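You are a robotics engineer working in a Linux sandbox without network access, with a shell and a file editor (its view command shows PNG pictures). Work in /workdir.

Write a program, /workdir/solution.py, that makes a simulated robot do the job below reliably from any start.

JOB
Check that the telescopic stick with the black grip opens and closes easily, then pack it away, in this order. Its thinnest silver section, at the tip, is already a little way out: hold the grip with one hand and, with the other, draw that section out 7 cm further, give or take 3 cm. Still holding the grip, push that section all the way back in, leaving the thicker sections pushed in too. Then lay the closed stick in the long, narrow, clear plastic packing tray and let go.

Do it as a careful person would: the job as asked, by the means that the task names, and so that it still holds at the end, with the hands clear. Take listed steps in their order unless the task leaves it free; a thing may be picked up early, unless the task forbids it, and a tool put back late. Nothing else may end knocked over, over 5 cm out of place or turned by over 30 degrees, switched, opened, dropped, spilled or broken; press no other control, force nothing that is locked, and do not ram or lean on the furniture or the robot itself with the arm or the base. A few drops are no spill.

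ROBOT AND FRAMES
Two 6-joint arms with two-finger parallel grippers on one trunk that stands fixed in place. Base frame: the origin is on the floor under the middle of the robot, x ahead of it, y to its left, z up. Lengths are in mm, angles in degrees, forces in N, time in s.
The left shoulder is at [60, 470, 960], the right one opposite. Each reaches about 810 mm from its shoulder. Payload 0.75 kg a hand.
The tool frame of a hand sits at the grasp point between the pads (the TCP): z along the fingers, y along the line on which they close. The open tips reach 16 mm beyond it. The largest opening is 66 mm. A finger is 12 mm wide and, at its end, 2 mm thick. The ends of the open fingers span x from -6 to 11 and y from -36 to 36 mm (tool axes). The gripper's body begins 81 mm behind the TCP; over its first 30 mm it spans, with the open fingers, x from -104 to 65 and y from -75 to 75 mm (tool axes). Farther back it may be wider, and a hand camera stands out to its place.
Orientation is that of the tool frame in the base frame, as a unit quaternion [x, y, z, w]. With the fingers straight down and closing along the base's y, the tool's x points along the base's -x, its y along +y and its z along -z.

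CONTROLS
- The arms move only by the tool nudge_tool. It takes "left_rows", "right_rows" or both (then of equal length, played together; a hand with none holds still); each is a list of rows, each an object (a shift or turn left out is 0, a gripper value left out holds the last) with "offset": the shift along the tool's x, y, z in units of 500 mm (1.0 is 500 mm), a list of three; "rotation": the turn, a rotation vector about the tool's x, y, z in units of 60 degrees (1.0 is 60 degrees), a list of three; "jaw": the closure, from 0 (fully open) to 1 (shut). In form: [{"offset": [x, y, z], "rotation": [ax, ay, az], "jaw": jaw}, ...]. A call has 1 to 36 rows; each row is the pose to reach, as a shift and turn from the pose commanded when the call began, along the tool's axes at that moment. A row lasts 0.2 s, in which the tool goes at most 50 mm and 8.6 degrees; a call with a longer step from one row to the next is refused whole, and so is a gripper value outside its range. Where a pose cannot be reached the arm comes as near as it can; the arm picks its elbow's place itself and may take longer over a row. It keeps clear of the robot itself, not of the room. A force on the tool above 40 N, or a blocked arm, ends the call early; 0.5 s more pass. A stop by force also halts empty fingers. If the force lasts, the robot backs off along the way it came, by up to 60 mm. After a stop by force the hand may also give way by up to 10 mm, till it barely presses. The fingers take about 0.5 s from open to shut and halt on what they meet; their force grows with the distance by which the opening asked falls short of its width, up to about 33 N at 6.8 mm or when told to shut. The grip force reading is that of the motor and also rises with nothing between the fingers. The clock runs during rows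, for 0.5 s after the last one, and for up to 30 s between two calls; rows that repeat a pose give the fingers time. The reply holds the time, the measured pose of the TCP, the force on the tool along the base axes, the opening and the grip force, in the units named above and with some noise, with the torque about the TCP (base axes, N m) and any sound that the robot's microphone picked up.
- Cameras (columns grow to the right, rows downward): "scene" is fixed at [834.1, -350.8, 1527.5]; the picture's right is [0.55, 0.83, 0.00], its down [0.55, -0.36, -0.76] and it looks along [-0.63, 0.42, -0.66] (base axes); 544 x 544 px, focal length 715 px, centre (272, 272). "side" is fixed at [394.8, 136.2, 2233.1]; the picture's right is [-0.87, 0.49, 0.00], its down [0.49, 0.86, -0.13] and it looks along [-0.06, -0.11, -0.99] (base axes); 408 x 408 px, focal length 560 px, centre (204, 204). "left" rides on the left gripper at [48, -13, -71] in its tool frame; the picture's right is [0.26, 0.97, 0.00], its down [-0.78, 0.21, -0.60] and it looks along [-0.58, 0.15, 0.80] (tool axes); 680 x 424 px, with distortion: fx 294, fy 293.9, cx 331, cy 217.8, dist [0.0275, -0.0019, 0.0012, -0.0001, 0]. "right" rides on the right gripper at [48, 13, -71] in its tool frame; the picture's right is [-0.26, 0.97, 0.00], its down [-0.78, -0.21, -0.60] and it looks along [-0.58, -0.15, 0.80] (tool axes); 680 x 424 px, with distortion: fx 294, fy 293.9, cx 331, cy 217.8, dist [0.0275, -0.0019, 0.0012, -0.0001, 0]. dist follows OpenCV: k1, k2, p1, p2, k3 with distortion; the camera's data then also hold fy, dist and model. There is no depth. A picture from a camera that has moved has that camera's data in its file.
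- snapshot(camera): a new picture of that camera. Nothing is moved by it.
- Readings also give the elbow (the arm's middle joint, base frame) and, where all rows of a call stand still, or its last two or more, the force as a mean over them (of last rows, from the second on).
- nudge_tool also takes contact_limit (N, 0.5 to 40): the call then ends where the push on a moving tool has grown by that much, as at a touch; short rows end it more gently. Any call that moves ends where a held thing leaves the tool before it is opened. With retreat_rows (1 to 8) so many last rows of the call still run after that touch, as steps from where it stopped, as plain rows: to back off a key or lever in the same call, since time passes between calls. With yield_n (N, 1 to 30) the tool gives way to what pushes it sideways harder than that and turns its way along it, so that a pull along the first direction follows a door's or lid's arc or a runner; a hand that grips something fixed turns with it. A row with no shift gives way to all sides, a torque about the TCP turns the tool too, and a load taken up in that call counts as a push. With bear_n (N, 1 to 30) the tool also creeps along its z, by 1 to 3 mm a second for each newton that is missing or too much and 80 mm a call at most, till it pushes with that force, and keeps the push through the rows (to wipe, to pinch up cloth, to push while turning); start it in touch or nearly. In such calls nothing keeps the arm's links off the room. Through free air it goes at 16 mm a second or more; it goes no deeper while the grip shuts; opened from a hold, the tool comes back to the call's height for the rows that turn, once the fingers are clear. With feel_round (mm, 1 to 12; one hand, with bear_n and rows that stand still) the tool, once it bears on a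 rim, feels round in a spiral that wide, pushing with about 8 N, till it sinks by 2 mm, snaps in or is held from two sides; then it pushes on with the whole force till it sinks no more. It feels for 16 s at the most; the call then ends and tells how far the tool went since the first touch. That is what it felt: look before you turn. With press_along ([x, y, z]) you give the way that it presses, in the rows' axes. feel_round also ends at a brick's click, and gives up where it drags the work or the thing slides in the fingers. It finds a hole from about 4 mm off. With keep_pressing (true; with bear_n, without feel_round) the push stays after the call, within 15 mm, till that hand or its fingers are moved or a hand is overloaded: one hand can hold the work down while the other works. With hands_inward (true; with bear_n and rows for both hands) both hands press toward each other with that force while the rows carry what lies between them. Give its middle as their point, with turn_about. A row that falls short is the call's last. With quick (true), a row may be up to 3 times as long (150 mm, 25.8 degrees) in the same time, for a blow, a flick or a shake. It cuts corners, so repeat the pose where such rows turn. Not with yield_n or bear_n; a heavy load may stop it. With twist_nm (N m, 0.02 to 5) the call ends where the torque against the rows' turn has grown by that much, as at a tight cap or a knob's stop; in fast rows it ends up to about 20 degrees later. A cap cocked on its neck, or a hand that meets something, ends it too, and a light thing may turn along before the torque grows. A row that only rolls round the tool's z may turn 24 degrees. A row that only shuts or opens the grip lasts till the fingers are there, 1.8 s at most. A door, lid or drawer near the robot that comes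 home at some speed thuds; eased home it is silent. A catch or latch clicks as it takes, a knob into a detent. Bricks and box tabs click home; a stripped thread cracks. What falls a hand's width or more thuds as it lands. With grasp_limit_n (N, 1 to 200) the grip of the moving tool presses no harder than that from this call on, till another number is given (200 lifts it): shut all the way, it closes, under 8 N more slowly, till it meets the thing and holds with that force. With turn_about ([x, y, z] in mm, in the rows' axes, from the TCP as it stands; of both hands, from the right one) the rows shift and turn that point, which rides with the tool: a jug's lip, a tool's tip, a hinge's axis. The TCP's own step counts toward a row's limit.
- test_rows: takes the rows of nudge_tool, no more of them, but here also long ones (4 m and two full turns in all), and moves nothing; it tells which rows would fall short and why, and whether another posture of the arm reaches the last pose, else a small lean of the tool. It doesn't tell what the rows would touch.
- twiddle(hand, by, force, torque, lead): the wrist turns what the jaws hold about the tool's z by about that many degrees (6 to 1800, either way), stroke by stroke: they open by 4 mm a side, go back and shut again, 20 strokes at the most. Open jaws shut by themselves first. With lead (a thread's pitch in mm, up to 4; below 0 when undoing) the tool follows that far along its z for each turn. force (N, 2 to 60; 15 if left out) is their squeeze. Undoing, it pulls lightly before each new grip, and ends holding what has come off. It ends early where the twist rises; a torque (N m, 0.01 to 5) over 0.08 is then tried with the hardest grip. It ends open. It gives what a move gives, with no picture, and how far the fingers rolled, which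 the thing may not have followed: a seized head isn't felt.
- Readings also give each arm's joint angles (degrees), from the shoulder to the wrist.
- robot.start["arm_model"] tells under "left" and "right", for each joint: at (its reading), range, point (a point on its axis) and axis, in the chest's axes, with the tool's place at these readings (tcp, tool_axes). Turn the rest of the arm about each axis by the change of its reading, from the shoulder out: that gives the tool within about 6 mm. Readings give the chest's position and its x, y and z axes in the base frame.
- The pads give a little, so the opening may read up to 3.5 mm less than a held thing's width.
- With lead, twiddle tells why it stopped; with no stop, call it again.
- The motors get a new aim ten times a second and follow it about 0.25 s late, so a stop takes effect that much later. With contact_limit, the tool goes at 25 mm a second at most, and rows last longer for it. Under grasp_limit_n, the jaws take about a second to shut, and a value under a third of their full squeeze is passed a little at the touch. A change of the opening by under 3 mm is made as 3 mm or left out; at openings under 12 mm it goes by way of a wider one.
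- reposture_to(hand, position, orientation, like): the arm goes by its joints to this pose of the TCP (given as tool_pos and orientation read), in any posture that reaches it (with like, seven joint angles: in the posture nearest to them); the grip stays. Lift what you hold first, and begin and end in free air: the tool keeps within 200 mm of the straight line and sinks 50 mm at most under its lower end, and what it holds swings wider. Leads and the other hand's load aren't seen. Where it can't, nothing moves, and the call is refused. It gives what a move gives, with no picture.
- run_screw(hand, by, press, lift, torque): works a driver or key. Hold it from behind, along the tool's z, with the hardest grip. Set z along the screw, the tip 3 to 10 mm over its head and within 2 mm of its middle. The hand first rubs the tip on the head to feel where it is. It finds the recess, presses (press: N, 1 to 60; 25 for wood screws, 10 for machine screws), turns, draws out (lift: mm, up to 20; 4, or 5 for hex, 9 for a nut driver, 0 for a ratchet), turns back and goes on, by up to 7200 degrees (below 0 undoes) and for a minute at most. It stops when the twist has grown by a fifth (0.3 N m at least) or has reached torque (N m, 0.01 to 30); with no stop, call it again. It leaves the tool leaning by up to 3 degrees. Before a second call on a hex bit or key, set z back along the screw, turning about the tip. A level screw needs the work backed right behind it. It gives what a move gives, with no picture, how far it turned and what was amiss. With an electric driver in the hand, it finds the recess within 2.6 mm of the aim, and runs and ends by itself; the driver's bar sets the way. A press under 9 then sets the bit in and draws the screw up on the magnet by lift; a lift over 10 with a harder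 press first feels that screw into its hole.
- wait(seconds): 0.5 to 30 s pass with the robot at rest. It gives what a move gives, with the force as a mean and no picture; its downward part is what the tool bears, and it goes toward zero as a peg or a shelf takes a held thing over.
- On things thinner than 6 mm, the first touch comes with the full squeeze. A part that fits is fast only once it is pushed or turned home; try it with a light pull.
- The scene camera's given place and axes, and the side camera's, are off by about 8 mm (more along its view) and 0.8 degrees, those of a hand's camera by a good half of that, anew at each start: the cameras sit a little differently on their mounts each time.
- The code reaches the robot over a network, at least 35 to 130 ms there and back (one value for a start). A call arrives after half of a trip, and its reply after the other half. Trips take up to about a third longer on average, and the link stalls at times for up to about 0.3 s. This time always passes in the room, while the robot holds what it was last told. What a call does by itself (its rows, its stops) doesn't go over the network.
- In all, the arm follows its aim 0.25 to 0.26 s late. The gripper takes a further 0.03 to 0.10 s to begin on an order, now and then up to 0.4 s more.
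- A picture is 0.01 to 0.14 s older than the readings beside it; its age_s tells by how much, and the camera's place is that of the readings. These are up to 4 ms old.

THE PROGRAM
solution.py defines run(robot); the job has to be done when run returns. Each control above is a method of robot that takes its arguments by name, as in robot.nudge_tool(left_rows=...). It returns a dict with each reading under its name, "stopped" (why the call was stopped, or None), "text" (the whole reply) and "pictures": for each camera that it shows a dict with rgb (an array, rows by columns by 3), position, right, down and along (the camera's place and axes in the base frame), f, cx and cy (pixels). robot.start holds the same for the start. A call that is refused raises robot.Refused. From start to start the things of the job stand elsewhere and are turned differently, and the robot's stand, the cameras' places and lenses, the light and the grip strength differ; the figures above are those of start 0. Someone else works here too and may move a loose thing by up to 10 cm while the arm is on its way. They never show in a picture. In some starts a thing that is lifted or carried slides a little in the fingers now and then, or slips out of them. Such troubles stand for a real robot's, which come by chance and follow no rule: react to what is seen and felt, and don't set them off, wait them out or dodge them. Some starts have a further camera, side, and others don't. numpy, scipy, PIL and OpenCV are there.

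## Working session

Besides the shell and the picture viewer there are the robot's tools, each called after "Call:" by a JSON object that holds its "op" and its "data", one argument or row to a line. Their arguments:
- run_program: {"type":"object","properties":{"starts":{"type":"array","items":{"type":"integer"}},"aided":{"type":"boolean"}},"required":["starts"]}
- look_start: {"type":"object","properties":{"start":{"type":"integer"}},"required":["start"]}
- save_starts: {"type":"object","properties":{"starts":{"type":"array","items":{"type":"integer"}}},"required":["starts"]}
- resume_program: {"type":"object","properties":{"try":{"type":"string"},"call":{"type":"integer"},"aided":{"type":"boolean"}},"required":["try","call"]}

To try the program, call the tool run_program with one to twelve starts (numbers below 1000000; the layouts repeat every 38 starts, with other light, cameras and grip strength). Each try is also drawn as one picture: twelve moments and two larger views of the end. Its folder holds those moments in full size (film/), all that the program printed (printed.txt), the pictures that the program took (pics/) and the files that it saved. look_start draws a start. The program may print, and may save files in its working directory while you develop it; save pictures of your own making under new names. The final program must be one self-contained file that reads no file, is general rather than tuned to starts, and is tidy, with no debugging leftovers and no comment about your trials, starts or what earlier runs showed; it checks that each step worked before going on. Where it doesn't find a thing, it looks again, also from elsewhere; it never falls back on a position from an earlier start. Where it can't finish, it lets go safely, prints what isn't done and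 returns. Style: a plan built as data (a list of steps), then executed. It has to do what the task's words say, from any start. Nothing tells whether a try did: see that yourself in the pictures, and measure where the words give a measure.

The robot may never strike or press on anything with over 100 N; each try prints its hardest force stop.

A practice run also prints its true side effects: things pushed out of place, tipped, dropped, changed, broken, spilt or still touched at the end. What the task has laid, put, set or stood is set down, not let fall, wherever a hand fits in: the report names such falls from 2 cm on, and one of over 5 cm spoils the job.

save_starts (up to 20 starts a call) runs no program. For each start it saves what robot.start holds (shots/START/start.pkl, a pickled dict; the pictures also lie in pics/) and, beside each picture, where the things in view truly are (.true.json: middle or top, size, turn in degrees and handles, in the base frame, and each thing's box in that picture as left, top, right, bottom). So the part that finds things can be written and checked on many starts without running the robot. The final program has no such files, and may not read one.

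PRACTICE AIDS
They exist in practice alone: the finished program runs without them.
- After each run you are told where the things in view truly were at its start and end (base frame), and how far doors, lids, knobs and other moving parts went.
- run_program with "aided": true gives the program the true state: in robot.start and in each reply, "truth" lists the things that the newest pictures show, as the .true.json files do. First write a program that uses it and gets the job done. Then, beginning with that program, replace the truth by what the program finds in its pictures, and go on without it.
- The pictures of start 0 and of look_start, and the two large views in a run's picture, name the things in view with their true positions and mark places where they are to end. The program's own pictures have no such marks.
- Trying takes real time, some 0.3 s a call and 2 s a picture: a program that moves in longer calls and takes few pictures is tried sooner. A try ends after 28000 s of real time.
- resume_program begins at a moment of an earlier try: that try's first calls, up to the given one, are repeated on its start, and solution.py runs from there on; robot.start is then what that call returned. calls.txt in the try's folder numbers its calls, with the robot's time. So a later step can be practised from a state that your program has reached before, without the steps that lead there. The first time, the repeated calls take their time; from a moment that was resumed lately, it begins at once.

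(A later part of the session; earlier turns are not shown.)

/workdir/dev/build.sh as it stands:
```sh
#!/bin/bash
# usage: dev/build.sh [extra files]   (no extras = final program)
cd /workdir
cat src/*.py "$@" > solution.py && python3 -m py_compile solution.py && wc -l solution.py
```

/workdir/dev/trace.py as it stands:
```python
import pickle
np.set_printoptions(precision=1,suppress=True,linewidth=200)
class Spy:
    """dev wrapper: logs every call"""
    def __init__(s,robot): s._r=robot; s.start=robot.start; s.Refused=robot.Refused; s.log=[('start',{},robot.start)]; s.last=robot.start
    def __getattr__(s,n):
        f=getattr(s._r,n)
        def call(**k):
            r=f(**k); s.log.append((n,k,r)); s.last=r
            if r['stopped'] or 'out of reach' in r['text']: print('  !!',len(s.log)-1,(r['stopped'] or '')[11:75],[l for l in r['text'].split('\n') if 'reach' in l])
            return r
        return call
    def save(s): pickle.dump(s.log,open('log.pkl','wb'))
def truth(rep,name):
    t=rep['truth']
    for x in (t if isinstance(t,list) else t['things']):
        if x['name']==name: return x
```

Call:
{"op": "run_program", "data": {
  "starts": [5016,5017,5021,5025,5027,5031,5034,5037,5040,5047,5052,5053]
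}}

```text
start 5016: the simulator could not run this start; take another

start 5017: the program ran to its end; ended at 137 s after 140 calls; force stops 0; side effects: none; picture: runs/033_start5017/film.png
truly, at the start (base frame, mm): telescopic stick middle [406.0, 188.0, 940.0], turned -79.0 degrees; stick tip section middle [392.0, 113.0, 940.0], slid to 35.0 (shut 0.0, open 218.0); clear packing tray middle [551.0, -32.0, 937.0], turned 96.0 degrees; stick third section middle [403.0, 172.0, 940.0], slid to 0.0 (shut 0.0, open 218.0); stick second section middle [404.0, 176.0, 940.0], slid to 0.0 (shut 0.0, open 218.0); stick first section middle [404.0, 180.0, 940.0], slid to 0.0 (shut 0.0, open 218.0); foam windscreen middle [198.0, 432.0, 1300.0], turned 72.0 degrees; wrist cord middle [496.0, 330.0, 932.0]; microphone middle [236.0, 462.0, 1254.0], turned to 0.0 degrees (shut 0.0, open 25.0); zip case lid middle [462.0, 405.0, 945.0], turned to 167.3 degrees (shut 0.0, open 178.0); camera light button middle [630.0, 139.0, 956.0], slid to -0.0 (shut 0.0, open 2.0); lid pocket cord middle [466.0, 407.0, 950.0]; camera power button middle [632.0, 122.0, 956.0], slid to -0.0 (shut 0.0, open 2.0); inspection camera middle [630.0, 139.0, 943.0], turned 98.0 degrees; white charging lead middle [445.0, 425.0, 940.0]; lid pocket cord middle [482.0, 408.0, 950.0]
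truly, at the end (base frame, mm): telescopic stick middle [551.0, -15.0, 945.0], turned 6.0 degrees; stick tip section middle [555.0, -57.0, 945.0], slid to 0.0 (shut 0.0, open 218.0); clear packing tray middle [551.0, -32.0, 937.0], turned 96.0 degrees; stick fourth section middle [553.0, -36.0, 945.0], slid to 0.0 (shut 0.0, open 218.0); stick third section middle [553.0, -32.0, 945.0], slid to 0.0 (shut 0.0, open 218.0); mirror tip middle [645.0, -125.0, 952.0], turned 68.0 degrees; stick second section middle [552.0, -28.0, 945.0], slid to 0.0 (shut 0.0, open 218.0); stick first section middle [552.0, -24.0, 945.0], slid to 0.0 (shut 0.0, open 218.0); magnet tip middle [660.0, -80.0, 956.0], turned 63.0 degrees; practice drain pipe middle [698.0, -442.0, 990.0], turned 90.0 degrees; hook tip middle [645.0, -35.0, 960.0], turned 59.0 degrees; practice wall middle [460.0, -660.0, 1080.0], turned 90.0 degrees; meter pin cover middle [657.0, -576.0, 942.0], turned 100.0 degrees; wrist cord middle [484.0, 147.0, 936.0]
truly, parts that move: stick tip section slides from 0 (shut) to 218 (open) mm: 35 at the start, -0 to 99.9 on the way, 0 at the end; stick third section slides from 0 (shut) to 218 (open) mm: 0 at the start, 0 to 0.5 on the way, 0 at the end; stick second section slides from 0 (shut) to 218 (open) mm: 0 at the start, 0 to 0.4 on the way, 0 at the end; stick first section slides from 0 (shut) to 218 (open) mm: 0 at the start, 0 to 0.4 on the way, 0 at the end; microphone turns from 0 (shut) to 25 (open) degrees: 0 at the start, 0 to 0 on the way, 0 at the end; zip case lid turns from 0 (shut) to 178 (open) degrees: 167.3 at the start, 167.3 to 167.3 on the way, 167.3 at the end; camera light button slides from 0 (shut) to 2 (open) mm: -0 at the start, -0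 to -0 on the way, -0 at the end; camera power button slides from 0 (shut) to 2 (open) mm: -0 at the start, -0 to -0 on the way, -0 at the end
The stick has been opened and closed, and lies in the tray.

start 5021: the program ran to its end; ended at 143 s after 137 calls; force stops 0; side effects: none; picture: runs/033_start5021/film.png
truly, at the start (base frame, mm): telescopic stick middle [456.0, 188.0, 940.0], turned -79.0 degrees; stick tip section middle [442.0, 113.0, 940.0], slid to 35.0 (shut 0.0, open 218.0); clear packing tray middle [605.0, 62.0, 937.0], turned -92.0 degrees; stick fourth section middle [452.0, 168.0, 940.0], slid to 0.0 (shut 0.0, open 218.0); stick third section middle [453.0, 172.0, 940.0], slid to 0.0 (shut 0.0, open 218.0); stick second section middle [454.0, 176.0, 940.0], slid to 0.0 (shut 0.0, open 218.0); stick first section middle [454.0, 180.0, 940.0], slid to 0.0 (shut 0.0, open 218.0); wrist cord middle [546.0, 330.0, 932.0]; zip case lid middle [512.0, 405.0, 945.0], turned to 167.3 degrees (shut 0.0, open 178.0); lid pocket cord middle [516.0, 407.0, 950.0]; white charging lead middle [495.0, 425.0, 940.0]; lid pocket cord middle [532.0, 408.0, 950.0]; lid pocket cord middle [545.0, 410.0, 950.0]
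truly, at the end (base frame, mm): telescopic stick middle [606.0, 78.0, 945.0], turned 178.0 degrees; stick tip section middle [605.0, 36.0, 945.0], slid to 0.0 (shut 0.0, open 218.0); clear packing tray middle [605.0, 62.0, 937.0], turned -92.0 degrees; mirror tip middle [695.0, -125.0, 952.0], turned 68.0 degrees; magnet tip middle [710.0, -80.0, 956.0], turned 63.0 degrees; practice drain pipe middle [748.0, -440.0, 990.0], turned 90.0 degrees; hook tip middle [695.0, -35.0, 960.0], turned 59.0 degrees; stick fourth section middle [606.0, 57.0, 945.0], slid to 0.0 (shut 0.0, open 218.0); stick third section middle [606.0, 61.0, 945.0], slid to 0.0 (shut 0.0, open 218.0); stick second section middle [606.0, 65.0, 945.0], slid to 0.0 (shut 0.0, open 218.0); stick first section middle [606.0, 69.0, 945.0], slid to 0.0 (shut 0.0, open 218.0)
truly, parts that move: stick tip section slides from 0 (shut) to 218 (open) mm: 35 at the start, -0 to 104.8 on the way, 0 at the end; stick fourth section slides from 0 (shut) to 218 (open) mm: 0 at the start, 0 to 0.6 on the way, 0 at the end; stick third section slides from 0 (shut) to 218 (open) mm: 0 at the start, 0 to 0.5 on the way, 0 at the end; stick second section slides from 0 (shut) to 218 (open) mm: 0 at the start, 0 to 0.5 on the way, 0 at the end; stick first section slides from 0 (shut) to 218 (open) mm: 0 at the start, 0 to 0.4 on the way, 0 at the end; zip case lid turns from 0 (shut) to 178 (open) degrees: 167.3 at the start, 167.3 to 167.3 on the way, 167.3 at the end; camera power button slides from 0 (shut) to 2 (open) mm: -0 at the start, -0 to -0 on the way, -0 at the end; viewer power button slides from 0 (shut) to 2 (open) mm: -0 at the start, -0 to -0 on the way, -0 at the end
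The stick has been opened and closed, and lies in the tray.

start 5025: the program ran to its end; ended at 143 s after 143 calls; force stops 0; side effects: none; picture: runs/033_start5025/film.png
truly, at the start (base frame, mm): telescopic stick middle [406.0, 139.0, 940.0], turned -79.0 degrees; stick tip section middle [392.0, 63.0, 940.0], slid to 35.0 (shut 0.0, open 218.0); clear packing tray middle [531.0, -54.0, 937.0], turned -88.0 degrees; stick second section middle [404.0, 126.0, 940.0], slid to 0.0 (shut 0.0, open 218.0); stick first section middle [404.0, 130.0, 940.0], slid to 0.0 (shut 0.0, open 218.0); wrist cord middle [496.0, 281.0, 932.0]; zip case lid middle [462.0, 356.0, 945.0], turned to 167.3 degrees (shut 0.0, open 178.0); lid pocket cord middle [466.0, 357.0, 950.0]; white charging lead middle [445.0, 375.0, 940.0]; lid pocket cord middle [482.0, 359.0, 950.0]; camera light button middle [630.0, 89.0, 956.0], slid to -0.0 (shut 0.0, open 2.0); camera power button middle [632.0, 72.0, 956.0], slid to -0.0 (shut 0.0, open 2.0); lid pocket cord middle [495.0, 360.0, 950.0]; inspection camera middle [630.0, 89.0, 943.0], turned 98.0 degrees; quick start card middle [496.0, 360.0, 943.0], turned 95.0 degrees; lid pocket cord middle [508.0, 361.0, 950.0]
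truly, at the end (base frame, mm): telescopic stick middle [532.0, -36.0, 945.0], turned -178.0 degrees; stick tip section middle [534.0, -78.0, 945.0], slid to 0.0 (shut 0.0, open 218.0); clear packing tray middle [531.0, -54.0, 937.0], turned -88.0 degrees; stick fourth section middle [533.0, -57.0, 945.0], slid to 0.0 (shut 0.0, open 218.0); stick third section middle [533.0, -53.0, 945.0], slid to 0.0 (shut 0.0, open 218.0); stick second section middle [533.0, -49.0, 945.0], slid to 0.0 (shut 0.0, open 218.0); mirror tip middle [645.0, -175.0, 952.0], turned 68.0 degrees; stick first section middle [533.0, -45.0, 945.0], slid to 0.0 (shut 0.0, open 218.0); magnet tip middle [660.0, -130.0, 956.0], turned 63.0 degrees; hook tip middle [645.0, -85.0, 960.0], turned 59.0 degrees; practice drain pipe middle [698.0, -490.0, 990.0], turned 90.0 degrees; camera power button middle [632.0, 72.0, 956.0], slid to -0.0 (shut 0.0, open 2.0); wrist cord middle [484.0, 133.0, 936.0]; steel parts dish middle [770.0, -85.0, 944.0], turned 90.0 degrees; practice wall middle [460.0, -710.0, 1080.0], turned 90.0 degrees; camera light button middle [630.0, 89.0, 956.0], slid to -0.0 (shut 0.0, open 2.0)
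truly, parts that move: stick tip section slides from 0 (shut) to 218 (open) mm: 35 at the start, -0 to 104.5 on the way, 0 at the end; stick second section slides from 0 (shut) to 218 (open) mm: 0 at the start, 0 to 0.5 on the way, 0 at the end; stick first section slides from 0 (shut) to 218 (open) mm: 0 at the start, 0 to 0.4 on the way, 0 at the end; zip case lid turns from 0 (shut) to 178 (open) degrees: 167.3 at the start, 167.3 to 167.3 on the way, 167.3 at the end; camera light button slides from 0 (shut) to 2 (open) mm: -0 at the start, -0 to -0 on the way, -0 at the end; camera power button slides from 0 (shut) to 2 (open) mm: -0 at the start, -0 to -0 on the way, -0 at the end; stick fourth section slides from 0 (shut) to 218 (open) mm: 0 at the start, 0 to 0.6 on the way, 0 at the end; stick third section slides from 0 (shut) to 218 (open) mm: 0 at the start, 0 to 0.5 on the way, 0 at the end
The stick has been opened and closed, and lies in the tray.

start 5027: the program ran to its end; ended at 170 s after 135 calls; force stops 0; side effects: none; picture: runs/033_start5027/film.png
truly, at the start (base frame, mm): telescopic stick middle [456.0, 88.0, 940.0], turned -79.0 degrees; stick tip section middle [442.0, 13.0, 940.0], slid to 35.0 (shut 0.0, open 218.0); clear packing tray middle [572.0, -47.0, 937.0], turned 75.0 degrees; stick fourth section middle [452.0, 68.0, 940.0], slid to 0.0 (shut 0.0, open 218.0); stick third section middle [453.0, 72.0, 940.0], slid to 0.0 (shut 0.0, open 218.0); stick second section middle [454.0, 76.0, 940.0], slid to 0.0 (shut 0.0, open 218.0); stick first section middle [454.0, 80.0, 940.0], slid to 0.0 (shut 0.0, open 218.0); foam windscreen middle [248.0, 332.0, 1300.0], turned 72.0 degrees; microphone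 middle [286.0, 362.0, 1254.0], turned to 0.0 degrees (shut 0.0, open 25.0); wrist cord middle [546.0, 230.0, 932.0]; zip case lid middle [512.0, 305.0, 945.0], turned to 167.3 degrees (shut 0.0, open 178.0); white charging lead middle [495.0, 325.0, 940.0]; quick start card middle [546.0, 310.0, 943.0], turned 95.0 degrees; small white plug middle [554.0, 321.0, 944.0], turned 95.0 degrees; big white plug middle [549.0, 335.0, 941.0], turned 95.0 degrees; microphone bracket middle [301.0, 441.0, 1335.0], turned to 0.0 degrees (shut 0.0, open -25.0)
truly, at the end (base frame, mm): telescopic stick middle [582.0, -32.0, 945.0], turned -15.0 degrees; stick tip section middle [571.0, -72.0, 945.0], slid to 0.0 (shut 0.0, open 218.0); clear packing tray middle [573.0, -47.0, 937.0], turned 75.0 degrees; stick fourth section middle [577.0, -52.0, 945.0], slid to 0.0 (shut 0.0, open 218.0); stick third section middle [578.0, -48.0, 945.0], slid to 0.0 (shut 0.0, open 218.0); stick second section middle [579.0, -44.0, 945.0], slid to 0.0 (shut 0.0, open 218.0); stick first section middle [580.0, -41.0, 945.0], slid to 0.0 (shut 0.0, open 218.0); mirror tip middle [695.0, -225.0, 952.0], turned 68.0 degrees; magnet tip middle [710.0, -180.0, 956.0], turned 63.0 degrees; hook tip middle [695.0, -135.0, 960.0], turned 59.0 degrees; inspection camera middle [680.0, 39.0, 943.0], turned 98.0 degrees; practice drain pipe middle [748.0, -540.0, 990.0], turned 90.0 degrees
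truly, parts that move: stick tip section slides from 0 (shut) to 218 (open) mm: 35 at the start, -0 to 104.8 on the way, 0 at the end; stick fourth section slides from 0 (shut) to 218 (open) mm: 0 at the start, 0 to 0.5 on the way, 0 at the end; stick third section slides from 0 (shut) to 218 (open) mm: 0 at the start, 0 to 0.5 on the way, 0 at the end; stick second section slides from 0 (shut) to 218 (open) mm: 0 at the start, 0 to 0.4 on the way, 0 at the end; stick first section slides from 0 (shut) to 218 (open) mm: 0 at the start, 0 to 0.4 on the way, 0 at the end; microphone turns from 0 (shut) to 25 (open) degrees: 0 at the start, 0 to 0 on the way, 0 at the end; zip case lid turns from 0 (shut) to 178 (open) degrees: 167.3 at the start, 167.3 to 167.4 on the way, 167.4 at the end; microphone bracket turns from 0 (shut) to -25 (open) degrees: 0 at the start, 0 to 0 on the way, 0 at the end
The stick has been opened and closed, and lies in the tray.

start 5031: the simulator could not run this start; take another

start 5034: the program ran to its end; ended at 150 s after 152 calls; force stops 2, the hardest at 40 N; side effects: none; picture: runs/033_start5034/film.png
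truly, at the start (base frame, mm): telescopic stick middle [456.0, 188.0, 940.0], turned -79.0 degrees; stick tip section middle [442.0, 113.0, 940.0], slid to 35.0 (shut 0.0, open 218.0); clear packing tray middle [598.0, 79.0, 937.0], turned 93.0 degrees; microphone middle [286.0, 462.0, 1254.0], turned to 0.0 degrees (shut 0.0, open 25.0); wrist cord middle [546.0, 330.0, 932.0]; zip case lid middle [512.0, 405.0, 945.0], turned to 167.3 degrees (shut 0.0, open 178.0); lid pocket cord middle [516.0, 407.0, 950.0]; white charging lead middle [495.0, 425.0, 940.0]; lid pocket cord middle [532.0, 408.0, 950.0]; lid pocket cord middle [545.0, 410.0, 950.0]; quick start card middle [546.0, 410.0, 943.0], turned 95.0 degrees; lid pocket cord middle [558.0, 411.0, 950.0]; small white plug middle [554.0, 421.0, 944.0], turned 95.0 degrees; big white plug middle [549.0, 435.0, 941.0], turned 95.0 degrees; zip case middle [504.0, 492.0, 940.0], turned 95.0 degrees; camera light button middle [680.0, 139.0, 956.0], slid to -0.0 (shut 0.0, open 2.0)
truly, at the end (base frame, mm): telescopic stick middle [595.0, 95.0, 945.0], turned -176.0 degrees; stick tip section middle [598.0, 53.0, 945.0], slid to 0.0 (shut 0.0, open 218.0); clear packing tray middle [595.0, 80.0, 937.0], turned 94.0 degrees; mirror tip middle [695.0, -125.0, 952.0], turned 68.0 degrees; magnet tip middle [710.0, -80.0, 956.0], turned 63.0 degrees; practice drain pipe middle [748.0, -440.0, 990.0], turned 90.0 degrees; practice wall middle [510.0, -660.0, 1080.0], turned 90.0 degrees; hook tip middle [695.0, -35.0, 960.0], turned 59.0 degrees; practice wall hatch middle [570.0, -658.0, 1014.0], turned to 0.0 degrees (shut 0.0, open 130.0); meter pin cover middle [707.0, -576.0, 942.0], turned 100.0 degrees
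truly, parts that move: stick tip section slides from 0 (shut) to 218 (open) mm: 35 at the start, -0 to 103.9 on the way, 0 at the end; microphone turns from 0 (shut) to 25 (open) degrees: 0 at the start, 0 to 0 on the way, 0 at the end; zip case lid turns from 0 (shut) to 178 (open) degrees: 167.3 at the start, 167.3 to 167.3 on the way, 167.3 at the end; camera light button slides from 0 (shut) to 2 (open) mm: -0 at the start, -0 to -0 on the way, -0 at the end; camera power button slides from 0 (shut) to 2 (open) mm: -0 at the start, -0 to -0 on the way, -0 at the end; practice wall hatch turns from 0 (shut) to 130 (open) degrees: 0 at the start, 0 to 0 on the way, 0 at the end; stick fourth section slides from 0 (shut) to 218 (open) mm: 0 at the start, 0 to 0.5 on the way, 0 at the end; stick third section slides from 0 (shut) to 218 (open) mm: 0 at the start, 0 to 0.5 on the way, 0 at the end
The stick has been opened and closed, and lies in the tray.

start 5037: the program ran to its end; ended at 146 s after 129 calls; force stops 0; side effects: none; picture: runs/033_start5037/film.png
truly, at the start (base frame, mm): telescopic stick middle [456.0, 188.0, 940.0], turned -79.0 degrees; stick tip section middle [442.0, 113.0, 940.0], slid to 35.0 (shut 0.0, open 218.0); clear packing tray middle [556.0, 51.0, 937.0], turned -82.0 degrees; microphone mute switch middle [319.0, 454.0, 1250.0], slid to 0.0 (shut 0.0, open 10.0); foam windscreen middle [248.0, 432.0, 1300.0], turned 72.0 degrees; microphone middle [286.0, 462.0, 1254.0], turned to 0.0 degrees (shut 0.0, open 25.0); wrist cord middle [546.0, 330.0, 932.0]; zip case lid middle [512.0, 405.0, 945.0], turned to 167.3 degrees (shut 0.0, open 178.0); lid pocket cord middle [532.0, 408.0, 950.0]; lid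 pocket cord middle [545.0, 410.0, 950.0]; quick start card middle [546.0, 410.0, 943.0], turned 95.0 degrees; lid pocket cord middle [558.0, 411.0, 950.0]; small white plug middle [554.0, 421.0, 944.0], turned 95.0 degrees; camera light button middle [680.0, 139.0, 956.0], slid to -0.0 (shut 0.0, open 2.0); camera power button middle [682.0, 122.0, 956.0], slid to -0.0 (shut 0.0, open 2.0); zip case middle [504.0, 492.0, 940.0], turned 95.0 degrees
truly, at the end (base frame, mm): telescopic stick middle [554.0, 67.0, 945.0], turned 8.0 degrees; stick tip section middle [560.0, 26.0, 945.0], slid to 0.0 (shut 0.0, open 218.0); clear packing tray middle [556.0, 51.0, 937.0], turned -82.0 degrees; mirror tip middle [695.0, -125.0, 952.0], turned 68.0 degrees; magnet tip middle [710.0, -80.0, 956.0], turned 63.0 degrees; practice drain pipe middle [748.0, -440.0, 990.0], turned 90.0 degrees; practice wall middle [510.0, -660.0, 1080.0], turned 90.0 degrees; hook tip middle [695.0, -35.0, 960.0], turned 59.0 degrees; practice wall hatch middle [570.0, -658.0, 1014.0], turned to 0.0 degrees (shut 0.0, open 130.0)
truly, parts that move: stick tip section slides from 0 (shut) to 218 (open) mm: 35 at the start, -0 to 102.5 on the way, 0 at the end; microphone mute switch slides from 0 (shut) to 10 (open) mm: 0 at the start, 0 to 0 on the way, 0 at the end; microphone turns from 0 (shut) to 25 (open) degrees: 0 at the start, 0 to 0 on the way, 0 at the end; zip case lid turns from 0 (shut) to 178 (open) degrees: 167.3 at the start, 167.3 to 167.3 on the way, 167.3 at the end; camera light button slides from 0 (shut) to 2 (open) mm: -0 at the start, -0 to -0 on the way, -0 at the end; camera power button slides from 0 (shut) to 2 (open) mm: -0 at the start, -0 to -0 on the way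, -0 at the end; practice wall hatch turns from 0 (shut) to 130 (open) degrees: 0 at the start, 0 to 0 on the way, 0 at the end; viewer power button slides from 0 (shut) to 2 (open) mm: -0 at the start, -0 to -0 on the way, -0 at the end
The stick has been opened and closed, and lies in the tray.

start 5040: the program ran to its end; ended at 181 s after 171 calls; force stops 0; side effects: none; picture: runs/033_start5040/film.png
truly, at the start (base frame, mm): telescopic stick middle [456.0, 88.0, 940.0], turned -79.0 degrees; stick tip section middle [442.0, 13.0, 940.0], slid to 35.0 (shut 0.0, open 218.0); clear packing tray middle [534.0, 26.0, 937.0], turned 93.0 degrees; stick third section middle [453.0, 72.0, 940.0], slid to 0.0 (shut 0.0, open 218.0); stick second section middle [454.0, 76.0, 940.0], slid to 0.0 (shut 0.0, open 218.0); stick first section middle [454.0, 80.0, 940.0], slid to 0.0 (shut 0.0, open 218.0); foam windscreen middle [248.0, 332.0, 1300.0], turned 72.0 degrees; microphone middle [286.0, 362.0, 1254.0], turned to 0.0 degrees (shut 0.0, open 25.0); wrist cord middle [546.0, 230.0, 932.0]; zip case lid middle [512.0, 305.0, 945.0], turned to 167.3 degrees (shut 0.0, open 178.0); lid pocket cord middle [516.0, 307.0, 950.0]; white charging lead middle [495.0, 325.0, 940.0]; lid pocket cord middle [532.0, 308.0, 950.0]; lid pocket cord middle [545.0, 310.0, 950.0]; quick start card middle [546.0, 310.0, 943.0], turned 95.0 degrees; lid pocket cord middle [558.0, 311.0, 950.0]
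truly, at the end (base frame, mm): telescopic stick middle [532.0, 42.0, 945.0], turned 7.0 degrees; stick tip section middle [537.0, 0.0, 945.0], slid to 0.0 (shut 0.0, open 218.0); clear packing tray middle [531.0, 24.0, 937.0], turned 97.0 degrees; mirror tip middle [695.0, -225.0, 952.0], turned 68.0 degrees; magnet tip middle [710.0, -180.0, 956.0], turned 63.0 degrees; stick fourth section middle [534.0, 21.0, 945.0], slid to 0.0 (shut 0.0, open 218.0); hook tip middle [695.0, -135.0, 960.0], turned 59.0 degrees; stick third section middle [534.0, 25.0, 945.0], slid to 0.0 (shut 0.0, open 218.0); stick second section middle [533.0, 29.0, 945.0], slid to 0.0 (shut 0.0, open 218.0); stick first section middle [533.0, 33.0, 945.0], slid to 0.0 (shut 0.0, open 218.0); inspection camera middle [680.0, 39.0, 943.0], turned 98.0 degrees; practice drain pipe middle [748.0, -540.0, 990.0], turned 90.0 degrees
truly, parts that move: stick tip section slides from 0 (shut) to 218 (open) mm: 35 at the start, -0 to 105.9 on the way, 0 at the end; stick third section slides from 0 (shut) to 218 (open) mm: 0 at the start, 0 to 0.5 on the way, 0 at the end; stick second section slides from 0 (shut) to 218 (open) mm: 0 at the start, 0 to 0.5 on the way, 0 at the end; stick first section slides from 0 (shut) to 218 (open) mm: 0 at the start, 0 to 0.4 on the way, 0 at the end; microphone turns from 0 (shut) to 25 (open) degrees: 0 at the start, 0 to 0 on the way, 0 at the end; zip case lid turns from 0 (shut) to 178 (open) degrees: 167.3 at the start, 167.3 to 167.4 on the way, 167.4 at the end; camera light button slides from 0 (shut) to 2 (open) mm: -0 at the start, -0 to -0 on the way, -0 at the end; camera power button slides from 0 (shut) to 2 (open) mm: -0 at the start, -0 to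 -0 on the way, -0 at the end
The stick has been opened and closed, and lies in the tray.

start 5047: the program ran to its end; ended at 197 s after 193 calls; force stops 0; side effects: none; picture: runs/033_start5047/film.png
truly, at the start (base frame, mm): telescopic stick middle [456.0, 138.0, 940.0], turned -79.0 degrees; stick tip section middle [442.0, 63.0, 940.0], slid to 35.0 (shut 0.0, open 218.0); clear packing tray middle [593.0, -70.0, 937.0], turned 103.0 degrees; stick fourth section middle [452.0, 118.0, 940.0], slid to 0.0 (shut 0.0, open 218.0); stick third section middle [453.0, 122.0, 940.0], slid to 0.0 (shut 0.0, open 218.0); stick second section middle [454.0, 126.0, 940.0], slid to 0.0 (shut 0.0, open 218.0); stick first section middle [454.0, 130.0, 940.0], slid to 0.0 (shut 0.0, open 218.0); microphone middle [286.0, 412.0, 1254.0], turned to 0.0 degrees (shut 0.0, open 25.0); wrist cord middle [546.0, 280.0, 932.0]; zip case lid middle [512.0, 355.0, 945.0], turned to 167.3 degrees (shut 0.0, open 178.0); lid pocket cord middle [516.0, 357.0, 950.0]; white charging lead middle [495.0, 375.0, 940.0]; lid pocket cord middle [532.0, 358.0, 950.0]; lid pocket cord middle [545.0, 360.0, 950.0]; quick start card middle [546.0, 360.0, 943.0], turned 95.0 degrees; camera light button middle [680.0, 89.0, 956.0], slid to -0.0 (shut 0.0, open 2.0)
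truly, at the end (base frame, mm): telescopic stick middle [585.0, -58.0, 944.0], turned -167.0 degrees; stick tip section middle [594.0, -98.0, 944.0], slid to 0.0 (shut 0.0, open 218.0); clear packing tray middle [592.0, -70.0, 937.0], turned 103.0 degrees; stick fourth section middle [589.0, -78.0, 944.0], slid to 0.0 (shut 0.0, open 218.0); stick third section middle [588.0, -74.0, 944.0], slid to 0.0 (shut 0.0, open 218.0); stick second section middle [588.0, -70.0, 944.0], slid to 0.0 (shut 0.0, open 218.0); stick first section middle [587.0, -66.0, 944.0], slid to 0.0 (shut 0.0, open 218.0); mirror tip middle [695.0, -175.0, 952.0], turned 68.0 degrees; magnet tip middle [710.0, -130.0, 956.0], turned 63.0 degrees; hook tip middle [695.0, -85.0, 960.0], turned 59.0 degrees; practice drain pipe middle [748.0, -490.0, 990.0], turned 90.0 degrees; practice wall middle [510.0, -710.0, 1080.0], turned 90.0 degrees
truly, parts that move: stick tip section slides from 0 (shut) to 218 (open) mm: 35 at the start, -0 to 104.7 on the way, 0 at the end; stick fourth section slides from 0 (shut) to 218 (open) mm: 0 at the start, 0 to 0.6 on the way, 0 at the end; stick third section slides from 0 (shut) to 218 (open) mm: 0 at the start, 0 to 0.5 on the way, 0 at the end; stick second section slides from 0 (shut) to 218 (open) mm: 0 at the start, 0 to 0.5 on the way, 0 at the end; stick first section slides from 0 (shut) to 218 (open) mm: 0 at the start, 0 to 0.4 on the way, 0 at the end; microphone turns from 0 (shut) to 25 (open) degrees: 0 at the start, 0 to 0 on the way, 0 at the end; zip case lid turns from 0 (shut) to 178 (open) degrees: 167.3 at the start, 167.3 to 167.4 on the way, 167.4 at the end; camera light button slides from 0 (shut) to 2 (open) mm: -0 at the start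, -0 to -0 on the way, -0 at the end
The stick has been opened and closed, and lies in the tray.

start 5052: the program ran to its end; ended at 189 s after 141 calls; force stops 3, the hardest at 40 N; side effects: none; picture: runs/033_start5052/film.png
truly, at the start (base frame, mm): telescopic stick middle [456.0, 88.0, 940.0], turned -79.0 degrees; stick tip section middle [442.0, 13.0, 940.0], slid to 35.0 (shut 0.0, open 218.0); clear packing tray middle [602.0, 15.0, 937.0], turned 96.0 degrees; wrist cord middle [546.0, 230.0, 932.0]; zip case lid middle [512.0, 305.0, 945.0], turned to 167.3 degrees (shut 0.0, open 178.0); white charging lead middle [495.0, 325.0, 940.0]; quick start card middle [546.0, 310.0, 943.0], turned 95.0 degrees; zip case middle [504.0, 392.0, 940.0], turned 95.0 degrees; mirror tip middle [695.0, -225.0, 952.0], turned 68.0 degrees; hook tip middle [695.0, -135.0, 960.0], turned 59.0 degrees; warranty card middle [397.0, 455.0, 930.0], turned 107.0 degrees; camera light button middle [680.0, 39.0, 956.0], slid to -0.0 (shut 0.0, open 2.0); camera power button middle [682.0, 22.0, 956.0], slid to -0.0 (shut 0.0, open 2.0); magnet tip middle [710.0, -180.0, 956.0], turned 63.0 degrees; inspection camera middle [680.0, 39.0, 943.0], turned 98.0 degrees
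truly, at the end (base frame, mm): telescopic stick middle [612.0, 34.0, 945.0], turned -170.0 degrees; stick tip section middle [620.0, -7.0, 945.0], slid to 0.0 (shut 0.0, open 218.0); clear packing tray middle [616.0, 18.0, 937.0], turned 101.0 degrees; mirror tip middle [695.0, -225.0, 952.0], turned 68.0 degrees; magnet tip middle [710.0, -180.0, 956.0], turned 63.0 degrees; hook tip middle [695.0, -135.0, 960.0], turned 59.0 degrees; stick fourth section middle [616.0, 13.0, 945.0], slid to 0.0 (shut 0.0, open 218.0); stick third section middle [615.0, 17.0, 945.0], slid to 0.0 (shut 0.0, open 218.0); stick second section middle [615.0, 21.0, 945.0], slid to 0.0 (shut 0.0, open 218.0); stick first section middle [614.0, 25.0, 945.0], slid to 0.0 (shut 0.0, open 218.0); camera power button middle [682.0, 22.0, 956.0], slid to -0.0 (shut 0.0, open 2.0); camera light button middle [680.0, 39.0, 956.0], slid to -0.0 (shut 0.0, open 2.0); inspection camera middle [680.0, 39.0, 943.0], turned 98.0 degrees; practice drain pipe middle [748.0, -540.0, 990.0], turned 90.0 degrees
truly, parts that move: stick tip section slides from 0 (shut) to 218 (open) mm: 35 at the start, -0 to 102.6 on the way, 0 at the end; zip case lid turns from 0 (shut) to 178 (open) degrees: 167.3 at the start, 167.3 to 167.4 on the way, 167.4 at the end; camera light button slides from 0 (shut) to 2 (open) mm: -0 at the start, -0 to -0 on the way, -0 at the end; camera power button slides from 0 (shut) to 2 (open) mm: -0 at the start, -0 to -0 on the way, -0 at the end; viewer power button slides from 0 (shut) to 2 (open) mm: -0 at the start, -0 to -0 on the way, -0 at the end; viewer still button slides from 0 (shut) to 2 (open) mm: -0 at the start, -0 to -0 on the way, -0 at the end; stick first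 section slides from 0 (shut) to 218 (open) mm: 0 at the start, 0 to 0.4 on the way, 0 at the end; stick second section slides from 0 (shut) to 218 (open) mm: 0 at the start, 0 to 0.4 on the way, 0 at the end
The stick has been opened and closed, and lies in the tray.

start 5053: the program ran to its end; ended at 160 s after 159 calls; force stops 1, the hardest at 40 N; side effects: none; picture: runs/033_start5053/film.png
truly, at the start (base frame, mm): telescopic stick middle [456.0, 188.0, 940.0], turned -79.0 degrees; stick tip section middle [442.0, 113.0, 940.0], slid to 35.0 (shut 0.0, open 218.0); clear packing tray middle [575.0, 42.0, 937.0], turned 94.0 degrees; stick fourth section middle [452.0, 168.0, 940.0], slid to 0.0 (shut 0.0, open 218.0); stick third section middle [453.0, 172.0, 940.0], slid to 0.0 (shut 0.0, open 218.0); stick second section middle [454.0, 176.0, 940.0], slid to 0.0 (shut 0.0, open 218.0); stick first section middle [454.0, 180.0, 940.0], slid to 0.0 (shut 0.0, open 218.0); foam windscreen middle [248.0, 432.0, 1300.0], turned 72.0 degrees; microphone mute switch middle [319.0, 454.0, 1250.0], slid to 0.0 (shut 0.0, open 10.0); microphone middle [286.0, 462.0, 1254.0], turned to 0.0 degrees (shut 0.0, open 25.0); wrist cord middle [546.0, 330.0, 932.0]; zip case lid middle [512.0, 405.0, 945.0], turned to 167.3 degrees (shut 0.0, open 178.0); lid pocket cord middle [516.0, 407.0, 950.0]; white charging lead middle [495.0, 425.0, 940.0]; lid pocket cord middle [532.0, 408.0, 950.0]; lid pocket cord middle [545.0, 410.0, 950.0]
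truly, at the end (base frame, mm): telescopic stick middle [574.0, 58.0, 945.0], turned 4.0 degrees; stick tip section middle [577.0, 16.0, 945.0], slid to 0.0 (shut 0.0, open 218.0); clear packing tray middle [575.0, 42.0, 937.0], turned 94.0 degrees; mirror tip middle [695.0, -125.0, 952.0], turned 68.0 degrees; magnet tip middle [710.0, -80.0, 956.0], turned 63.0 degrees; practice drain pipe middle [748.0, -440.0, 990.0], turned 90.0 degrees; practice wall middle [510.0, -660.0, 1080.0], turned 90.0 degrees; hook tip middle [695.0, -35.0, 960.0], turned 59.0 degrees; practice wall hatch middle [570.0, -658.0, 1014.0], turned to 0.0 degrees (shut 0.0, open 130.0)
truly, parts that move: stick tip section slides from 0 (shut) to 218 (open) mm: 35 at the start, -0 to 103.2 on the way, 0 at the end; stick fourth section slides from 0 (shut) to 218 (open) mm: 0 at the start, 0 to 0.6 on the way, 0 at the end; stick third section slides from 0 (shut) to 218 (open) mm: 0 at the start, 0 to 0.5 on the way, 0 at the end; stick second section slides from 0 (shut) to 218 (open) mm: 0 at the start, 0 to 0.5 on the way, 0 at the end; stick first section slides from 0 (shut) to 218 (open) mm: 0 at the start, 0 to 0.4 on the way, 0 at the end; microphone mute switch slides from 0 (shut) to 10 (open) mm: 0 at the start, 0 to 0 on the way, 0 at the end; microphone turns from 0 (shut) to 25 (open) degrees: 0 at the start, 0 to 0 on the way, 0 at the end; zip case lid turns from 0 (shut) to 178 (open) degrees: 167.3 at the start, 167.3 to 167.3 on the way, 167.3 at the end
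Setback while trying to take the black grip in the left hand: things lie otherwise than was planned for.
The stick has been opened and closed, and lies in the tray.
```

```bash
cd /workdir; cp solution.py dev/v033_final.py; grep -n -i "stop\|force" runs/033_start5052/calls.txt | head; tail -45 runs/033_start5052/calls.txt | cut -c1-110; ls runs/033_start5052/pics | tail -8
```

```text
97 119.8 s nudge_tool
98 119.9 s snapshot
99 120.0 s snapshot
100 120.2 s snapshot
101 120.3 s snapshot
102 122.6 s nudge_tool
103 124.8 s nudge_tool
104 127.4 s nudge_tool
105 135.2 s nudge_tool
106 139.9 s nudge_tool
107 140.0 s snapshot
108 140.1 s snapshot
109 140.3 s snapshot
110 140.4 s snapshot
111 143.7 s nudge_tool
112 146.2 s nudge_tool
113 147.2 s nudge_tool
114 148.8 s nudge_tool
115 150.3 s nudge_tool
116 150.4 s snapshot
117 150.6 s snapshot
118 150.7 s snapshot
119 150.8 s snapshot
120 151.7 s snapshot
121 151.9 s snapshot
122 152.0 s snapshot
123 152.1 s snapshot
124 157.9 s nudge_tool
125 158.0 s snapshot
126 158.2 s snapshot
127 158.3 s snapshot
128 158.5 s snapshot
129 164.8 s nudge_tool
130 166.4 s nudge_tool
131 166.5 s snapshot
132 166.7 s snapshot
133 166.8 s snapshot
134 167.0 s snapshot
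135 180.7 s nudge_tool
136 183.1 s nudge_tool
137 188.6 s nudge_tool
138 188.7 s snapshot
139 188.9 s snapshot
140 189.0 s snapshot
141 189.1 s snapshot
152_left.json
152_left.png
153_right.json
153_right.png
154_scene.json
154_scene.png
155_side.json
155_side.png
```

View /workdir/runs/033_start5052/film.png

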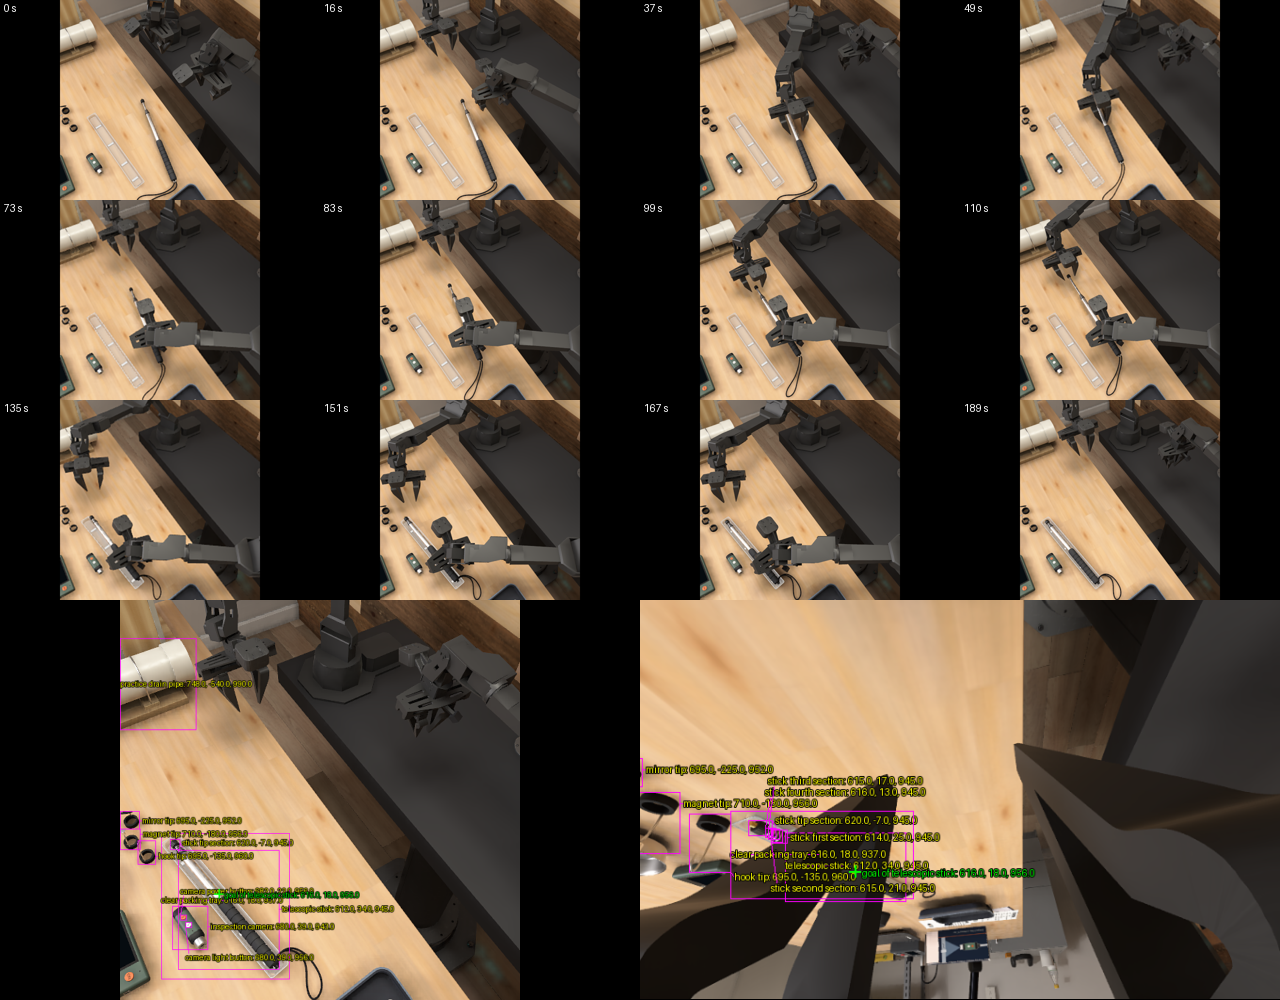

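```bash
cd /workdir; dev/build.sh dev/trace.py dev/hook.py
```

```text
1414 solution.py
```

Call:
{"op": "run_program", "data": {
  "starts": [5052,5017],
  "aided": true
}}

```text
start 5052: the program ran to its end; ended at 215 s after 159 calls; force stops 4, the hardest at 40 N; side effects: none; picture: runs/034_start5052/film.png
truly, at the start (base frame, mm): telescopic stick middle [456.0, 88.0, 940.0], turned -79.0 degrees; stick tip section middle [442.0, 13.0, 940.0], slid to 35.0 (shut 0.0, open 218.0); clear packing tray middle [602.0, 15.0, 937.0], turned 96.0 degrees; wrist cord middle [546.0, 230.0, 932.0]; zip case lid middle [512.0, 305.0, 945.0], turned to 167.3 degrees (shut 0.0, open 178.0); white charging lead middle [495.0, 325.0, 940.0]; quick start card middle [546.0, 310.0, 943.0], turned 95.0 degrees; zip case middle [504.0, 392.0, 940.0], turned 95.0 degrees; mirror tip middle [695.0, -225.0, 952.0], turned 68.0 degrees; hook tip middle [695.0, -135.0, 960.0], turned 59.0 degrees; warranty card middle [397.0, 455.0, 930.0], turned 107.0 degrees; camera light button middle [680.0, 39.0, 956.0], slid to -0.0 (shut 0.0, open 2.0); camera power button middle [682.0, 22.0, 956.0], slid to -0.0 (shut 0.0, open 2.0); magnet tip middle [710.0, -180.0, 956.0], turned 63.0 degrees; inspection camera middle [680.0, 39.0, 943.0], turned 98.0 degrees
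truly, at the end (base frame, mm): telescopic stick middle [602.0, 32.0, 945.0], turned -174.0 degrees; stick tip section middle [606.0, -10.0, 945.0], slid to 0.0 (shut 0.0, open 218.0); clear packing tray middle [600.0, 16.0, 937.0], turned 96.0 degrees; mirror tip middle [695.0, -225.0, 952.0], turned 68.0 degrees; magnet tip middle [710.0, -180.0, 956.0], turned 63.0 degrees; hook tip middle [695.0, -135.0, 960.0], turned 59.0 degrees; stick fourth section middle [604.0, 11.0, 945.0], slid to 0.0 (shut 0.0, open 218.0); camera power button middle [682.0, 22.0, 956.0], slid to -0.0 (shut 0.0, open 2.0); camera light button middle [680.0, 39.0, 956.0], slid to -0.0 (shut 0.0, open 2.0); inspection camera middle [680.0, 39.0, 943.0], turned 98.0 degrees; practice drain pipe middle [748.0, -540.0, 990.0], turned 90.0 degrees
truly, parts that move: stick tip section slides from 0 (shut) to 218 (open) mm: 35 at the start, -0 to 103.1 on the way, 0 at the end; zip case lid turns from 0 (shut) to 178 (open) degrees: 167.3 at the start, 167.3 to 167.4 on the way, 167.4 at the end; camera light button slides from 0 (shut) to 2 (open) mm: -0 at the start, -0 to -0 on the way, -0 at the end; camera power button slides from 0 (shut) to 2 (open) mm: -0 at the start, -0 to -0 on the way, -0 at the end; viewer power button slides from 0 (shut) to 2 (open) mm: -0 at the start, -0 to -0 on the way, -0 at the end; viewer still button slides from 0 (shut) to 2 (open) mm: -0 at the start, -0 to -0 on the way, -0 at the end; stick first section slides from 0 (shut) to 218 (open) mm: 0 at the start, 0 to 0.5 on the way, 0 at the end; stick second section slides from 0 (shut) to 218 (open) mm: 0 at the start, 0 to 0.5 on the way, 0 at the end
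  !! 12 row 7 (right hand): the force on the tool passed its limit at 40 []
  !! 13 row 4 (right hand): the force on the tool passed its limit at 40 []
  !! 136 row 4 (left hand): the force on the tool passed its limit at 40  []
  !! 138 row 4 (left hand): the force on the tool passed its limit at 40  []
The stick has been opened and closed, and lies in the tray.

start 5017: the program ran to its end; ended at 119 s after 125 calls; force stops 0; side effects: none; picture: runs/034_start5017/film.png
truly, at the start (base frame, mm): telescopic stick middle [406.0, 188.0, 940.0], turned -79.0 degrees; stick tip section middle [392.0, 113.0, 940.0], slid to 35.0 (shut 0.0, open 218.0); clear packing tray middle [551.0, -32.0, 937.0], turned 96.0 degrees; stick third section middle [403.0, 172.0, 940.0], slid to 0.0 (shut 0.0, open 218.0); stick second section middle [404.0, 176.0, 940.0], slid to 0.0 (shut 0.0, open 218.0); stick first section middle [404.0, 180.0, 940.0], slid to 0.0 (shut 0.0, open 218.0); foam windscreen middle [198.0, 432.0, 1300.0], turned 72.0 degrees; wrist cord middle [496.0, 330.0, 932.0]; microphone middle [236.0, 462.0, 1254.0], turned to 0.0 degrees (shut 0.0, open 25.0); zip case lid middle [462.0, 405.0, 945.0], turned to 167.3 degrees (shut 0.0, open 178.0); camera light button middle [630.0, 139.0, 956.0], slid to -0.0 (shut 0.0, open 2.0); lid pocket cord middle [466.0, 407.0, 950.0]; camera power button middle [632.0, 122.0, 956.0], slid to -0.0 (shut 0.0, open 2.0); inspection camera middle [630.0, 139.0, 943.0], turned 98.0 degrees; white charging lead middle [445.0, 425.0, 940.0]; lid pocket cord middle [482.0, 408.0, 950.0]
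truly, at the end (base frame, mm): telescopic stick middle [554.0, -15.0, 945.0], turned 6.0 degrees; stick tip section middle [558.0, -56.0, 945.0], slid to 0.0 (shut 0.0, open 218.0); clear packing tray middle [551.0, -32.0, 937.0], turned 96.0 degrees; stick fourth section middle [556.0, -36.0, 945.0], slid to 0.0 (shut 0.0, open 218.0); mirror tip middle [645.0, -125.0, 952.0], turned 68.0 degrees; stick third section middle [556.0, -32.0, 945.0], slid to 0.0 (shut 0.0, open 218.0); stick second section middle [555.0, -28.0, 945.0], slid to 0.0 (shut 0.0, open 218.0); stick first section middle [555.0, -24.0, 945.0], slid to 0.0 (shut 0.0, open 218.0); practice drain pipe middle [698.0, -440.0, 990.0], turned 90.0 degrees; magnet tip middle [660.0, -80.0, 956.0], turned 63.0 degrees; hook tip middle [645.0, -35.0, 960.0], turned 59.0 degrees; practice wall middle [460.0, -660.0, 1080.0], turned 90.0 degrees; meter pin cover middle [657.0, -576.0, 942.0], turned 100.0 degrees; wrist cord middle [484.0, 146.0, 937.0]
truly, parts that move: stick tip section slides from 0 (shut) to 218 (open) mm: 35 at the start, -0 to 103.8 on the way, 0 at the end; stick third section slides from 0 (shut) to 218 (open) mm: 0 at the start, 0 to 0.4 on the way, 0 at the end; stick second section slides from 0 (shut) to 218 (open) mm: 0 at the start, 0 to 0.3 on the way, 0 at the end; stick first section slides from 0 (shut) to 218 (open) mm: 0 at the start, 0 to 0.3 on the way, 0 at the end; microphone turns from 0 (shut) to 25 (open) degrees: 0 at the start, 0 to 0 on the way, 0 at the end; zip case lid turns from 0 (shut) to 178 (open) degrees: 167.3 at the start, 167.3 to 167.3 on the way, 167.3 at the end; camera light button slides from 0 (shut) to 2 (open) mm: -0 at the start, -0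 to -0 on the way, -0 at the end; camera power button slides from 0 (shut) to 2 (open) mm: -0 at the start, -0 to -0 on the way, -0 at the end
The stick has been opened and closed, and lies in the tray.
```

```bash
cd /workdir; sed -n '/== pack/,$p' runs/034_start5052/dbg.txt | grep -v "^        " | cut -c1-150; python3 - <<'E'
import pickle,numpy as np
log=pickle.load(open('runs/034_start5017/log.pkl','rb')); last=None
for i,(n,k,r) in enumerate(log):
    t=r.get('truth')
    if 'right_tool_pos' in r: rp=r['right_tool_pos'],r['right_joint angles']
    if not t: continue
    for x in (t if isinstance(t,list) else t['things']):
        if x['name']=='practice drain pipe' and x['centre']!=last: last=x['centre']; print(i,n,last,x['size'],rp)
E
```

```text
== pack #118 t138.9 cal['left', 'right'] 
   #119 move right [ 489.9 -171.4 1008.9] miss[ 0.5  0.4 -3.3] 0.3deg n1 F[ 1.5  1.  -0.7] elbow1223
 > #120 lift
 > #120 carry [601.9  31.9 955.7] 968.7142857142857
   #121 move left [597.3  62.8 976.2] miss[-2.2  0.7  1.3] 0.6deg n1 F[ 24.  -12.7   4.1] elbow1159
   #127 stick [600.   31.  968.2] yaw-84.0 dip-0.0 out0.0 |T [598.  31. 969.] yaw-173.0 tip42.2 dz0.0
   #127 tray [604.4  15.2 930.1] yaw95.9 |T [602.  15. 937.] yaw96.0
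   #131 stick [599.9  31.3 969. ] yaw-84.0 dip0.0 out0.0 |T [598.  31. 970.] yaw-173.0 tip42.2 dz-1.0
   #131 tray [604.4  15.3 930.1] yaw95.9 |T [602.  15. 937.] yaw96.0
  !! 136 row 4 (left hand): the force on the tool passed its limit at 40  []
  !! 138 row 4 (left hand): the force on the tool passed its limit at 40  []
   #142 move left [597.3  63.3 963.2] miss[ 0.4  0.2 -0.9] 0.3deg n11 F[ 22.4 -12.2   2.9] elbow1158
   #146 stick [602.5  32.  954.4] yaw-84.0 dip0.4 out0.0 |T [600.  31. 955.] yaw-172.0 tip41.3 dz-1.0
   #146 tray [602.1  16.5 929.9] yaw95.9 |T [600.  16. 937.] yaw96.0
 > #146 let_go 28.7
   #152 stick [603.7  32.3 944.7] yaw-84.1 dip0.0 out0.0 |T [602.  32. 945.] yaw-174.0 tip42.2 dz0.0
   #152 tray [601.5  16.6 929.9] yaw95.9 |T [600.  16. 937.] yaw96.0
== check #152 t192.4 cal['left', 'right'] 
   #159 stick [603.6  32.4 944.7] yaw-84.1 dip-0.0 out-0.1 |T [602.  32. 945.] yaw-174.0 tip42.2 dz0.0
   #159 tray [601.3  16.6 929.9] yaw96.0 |T [600.  16. 937.] yaw96.0
The stick has been opened and closed, and lies in the tray.
1 nudge_tool [698.0, -440.0, 990.0] [120.0, 624.0, 119.0] ([401.3, -277.9, 1056.1], [19.7, 1.2, 0.0, 91.7, 19.5, 81.3, -72.0])
```

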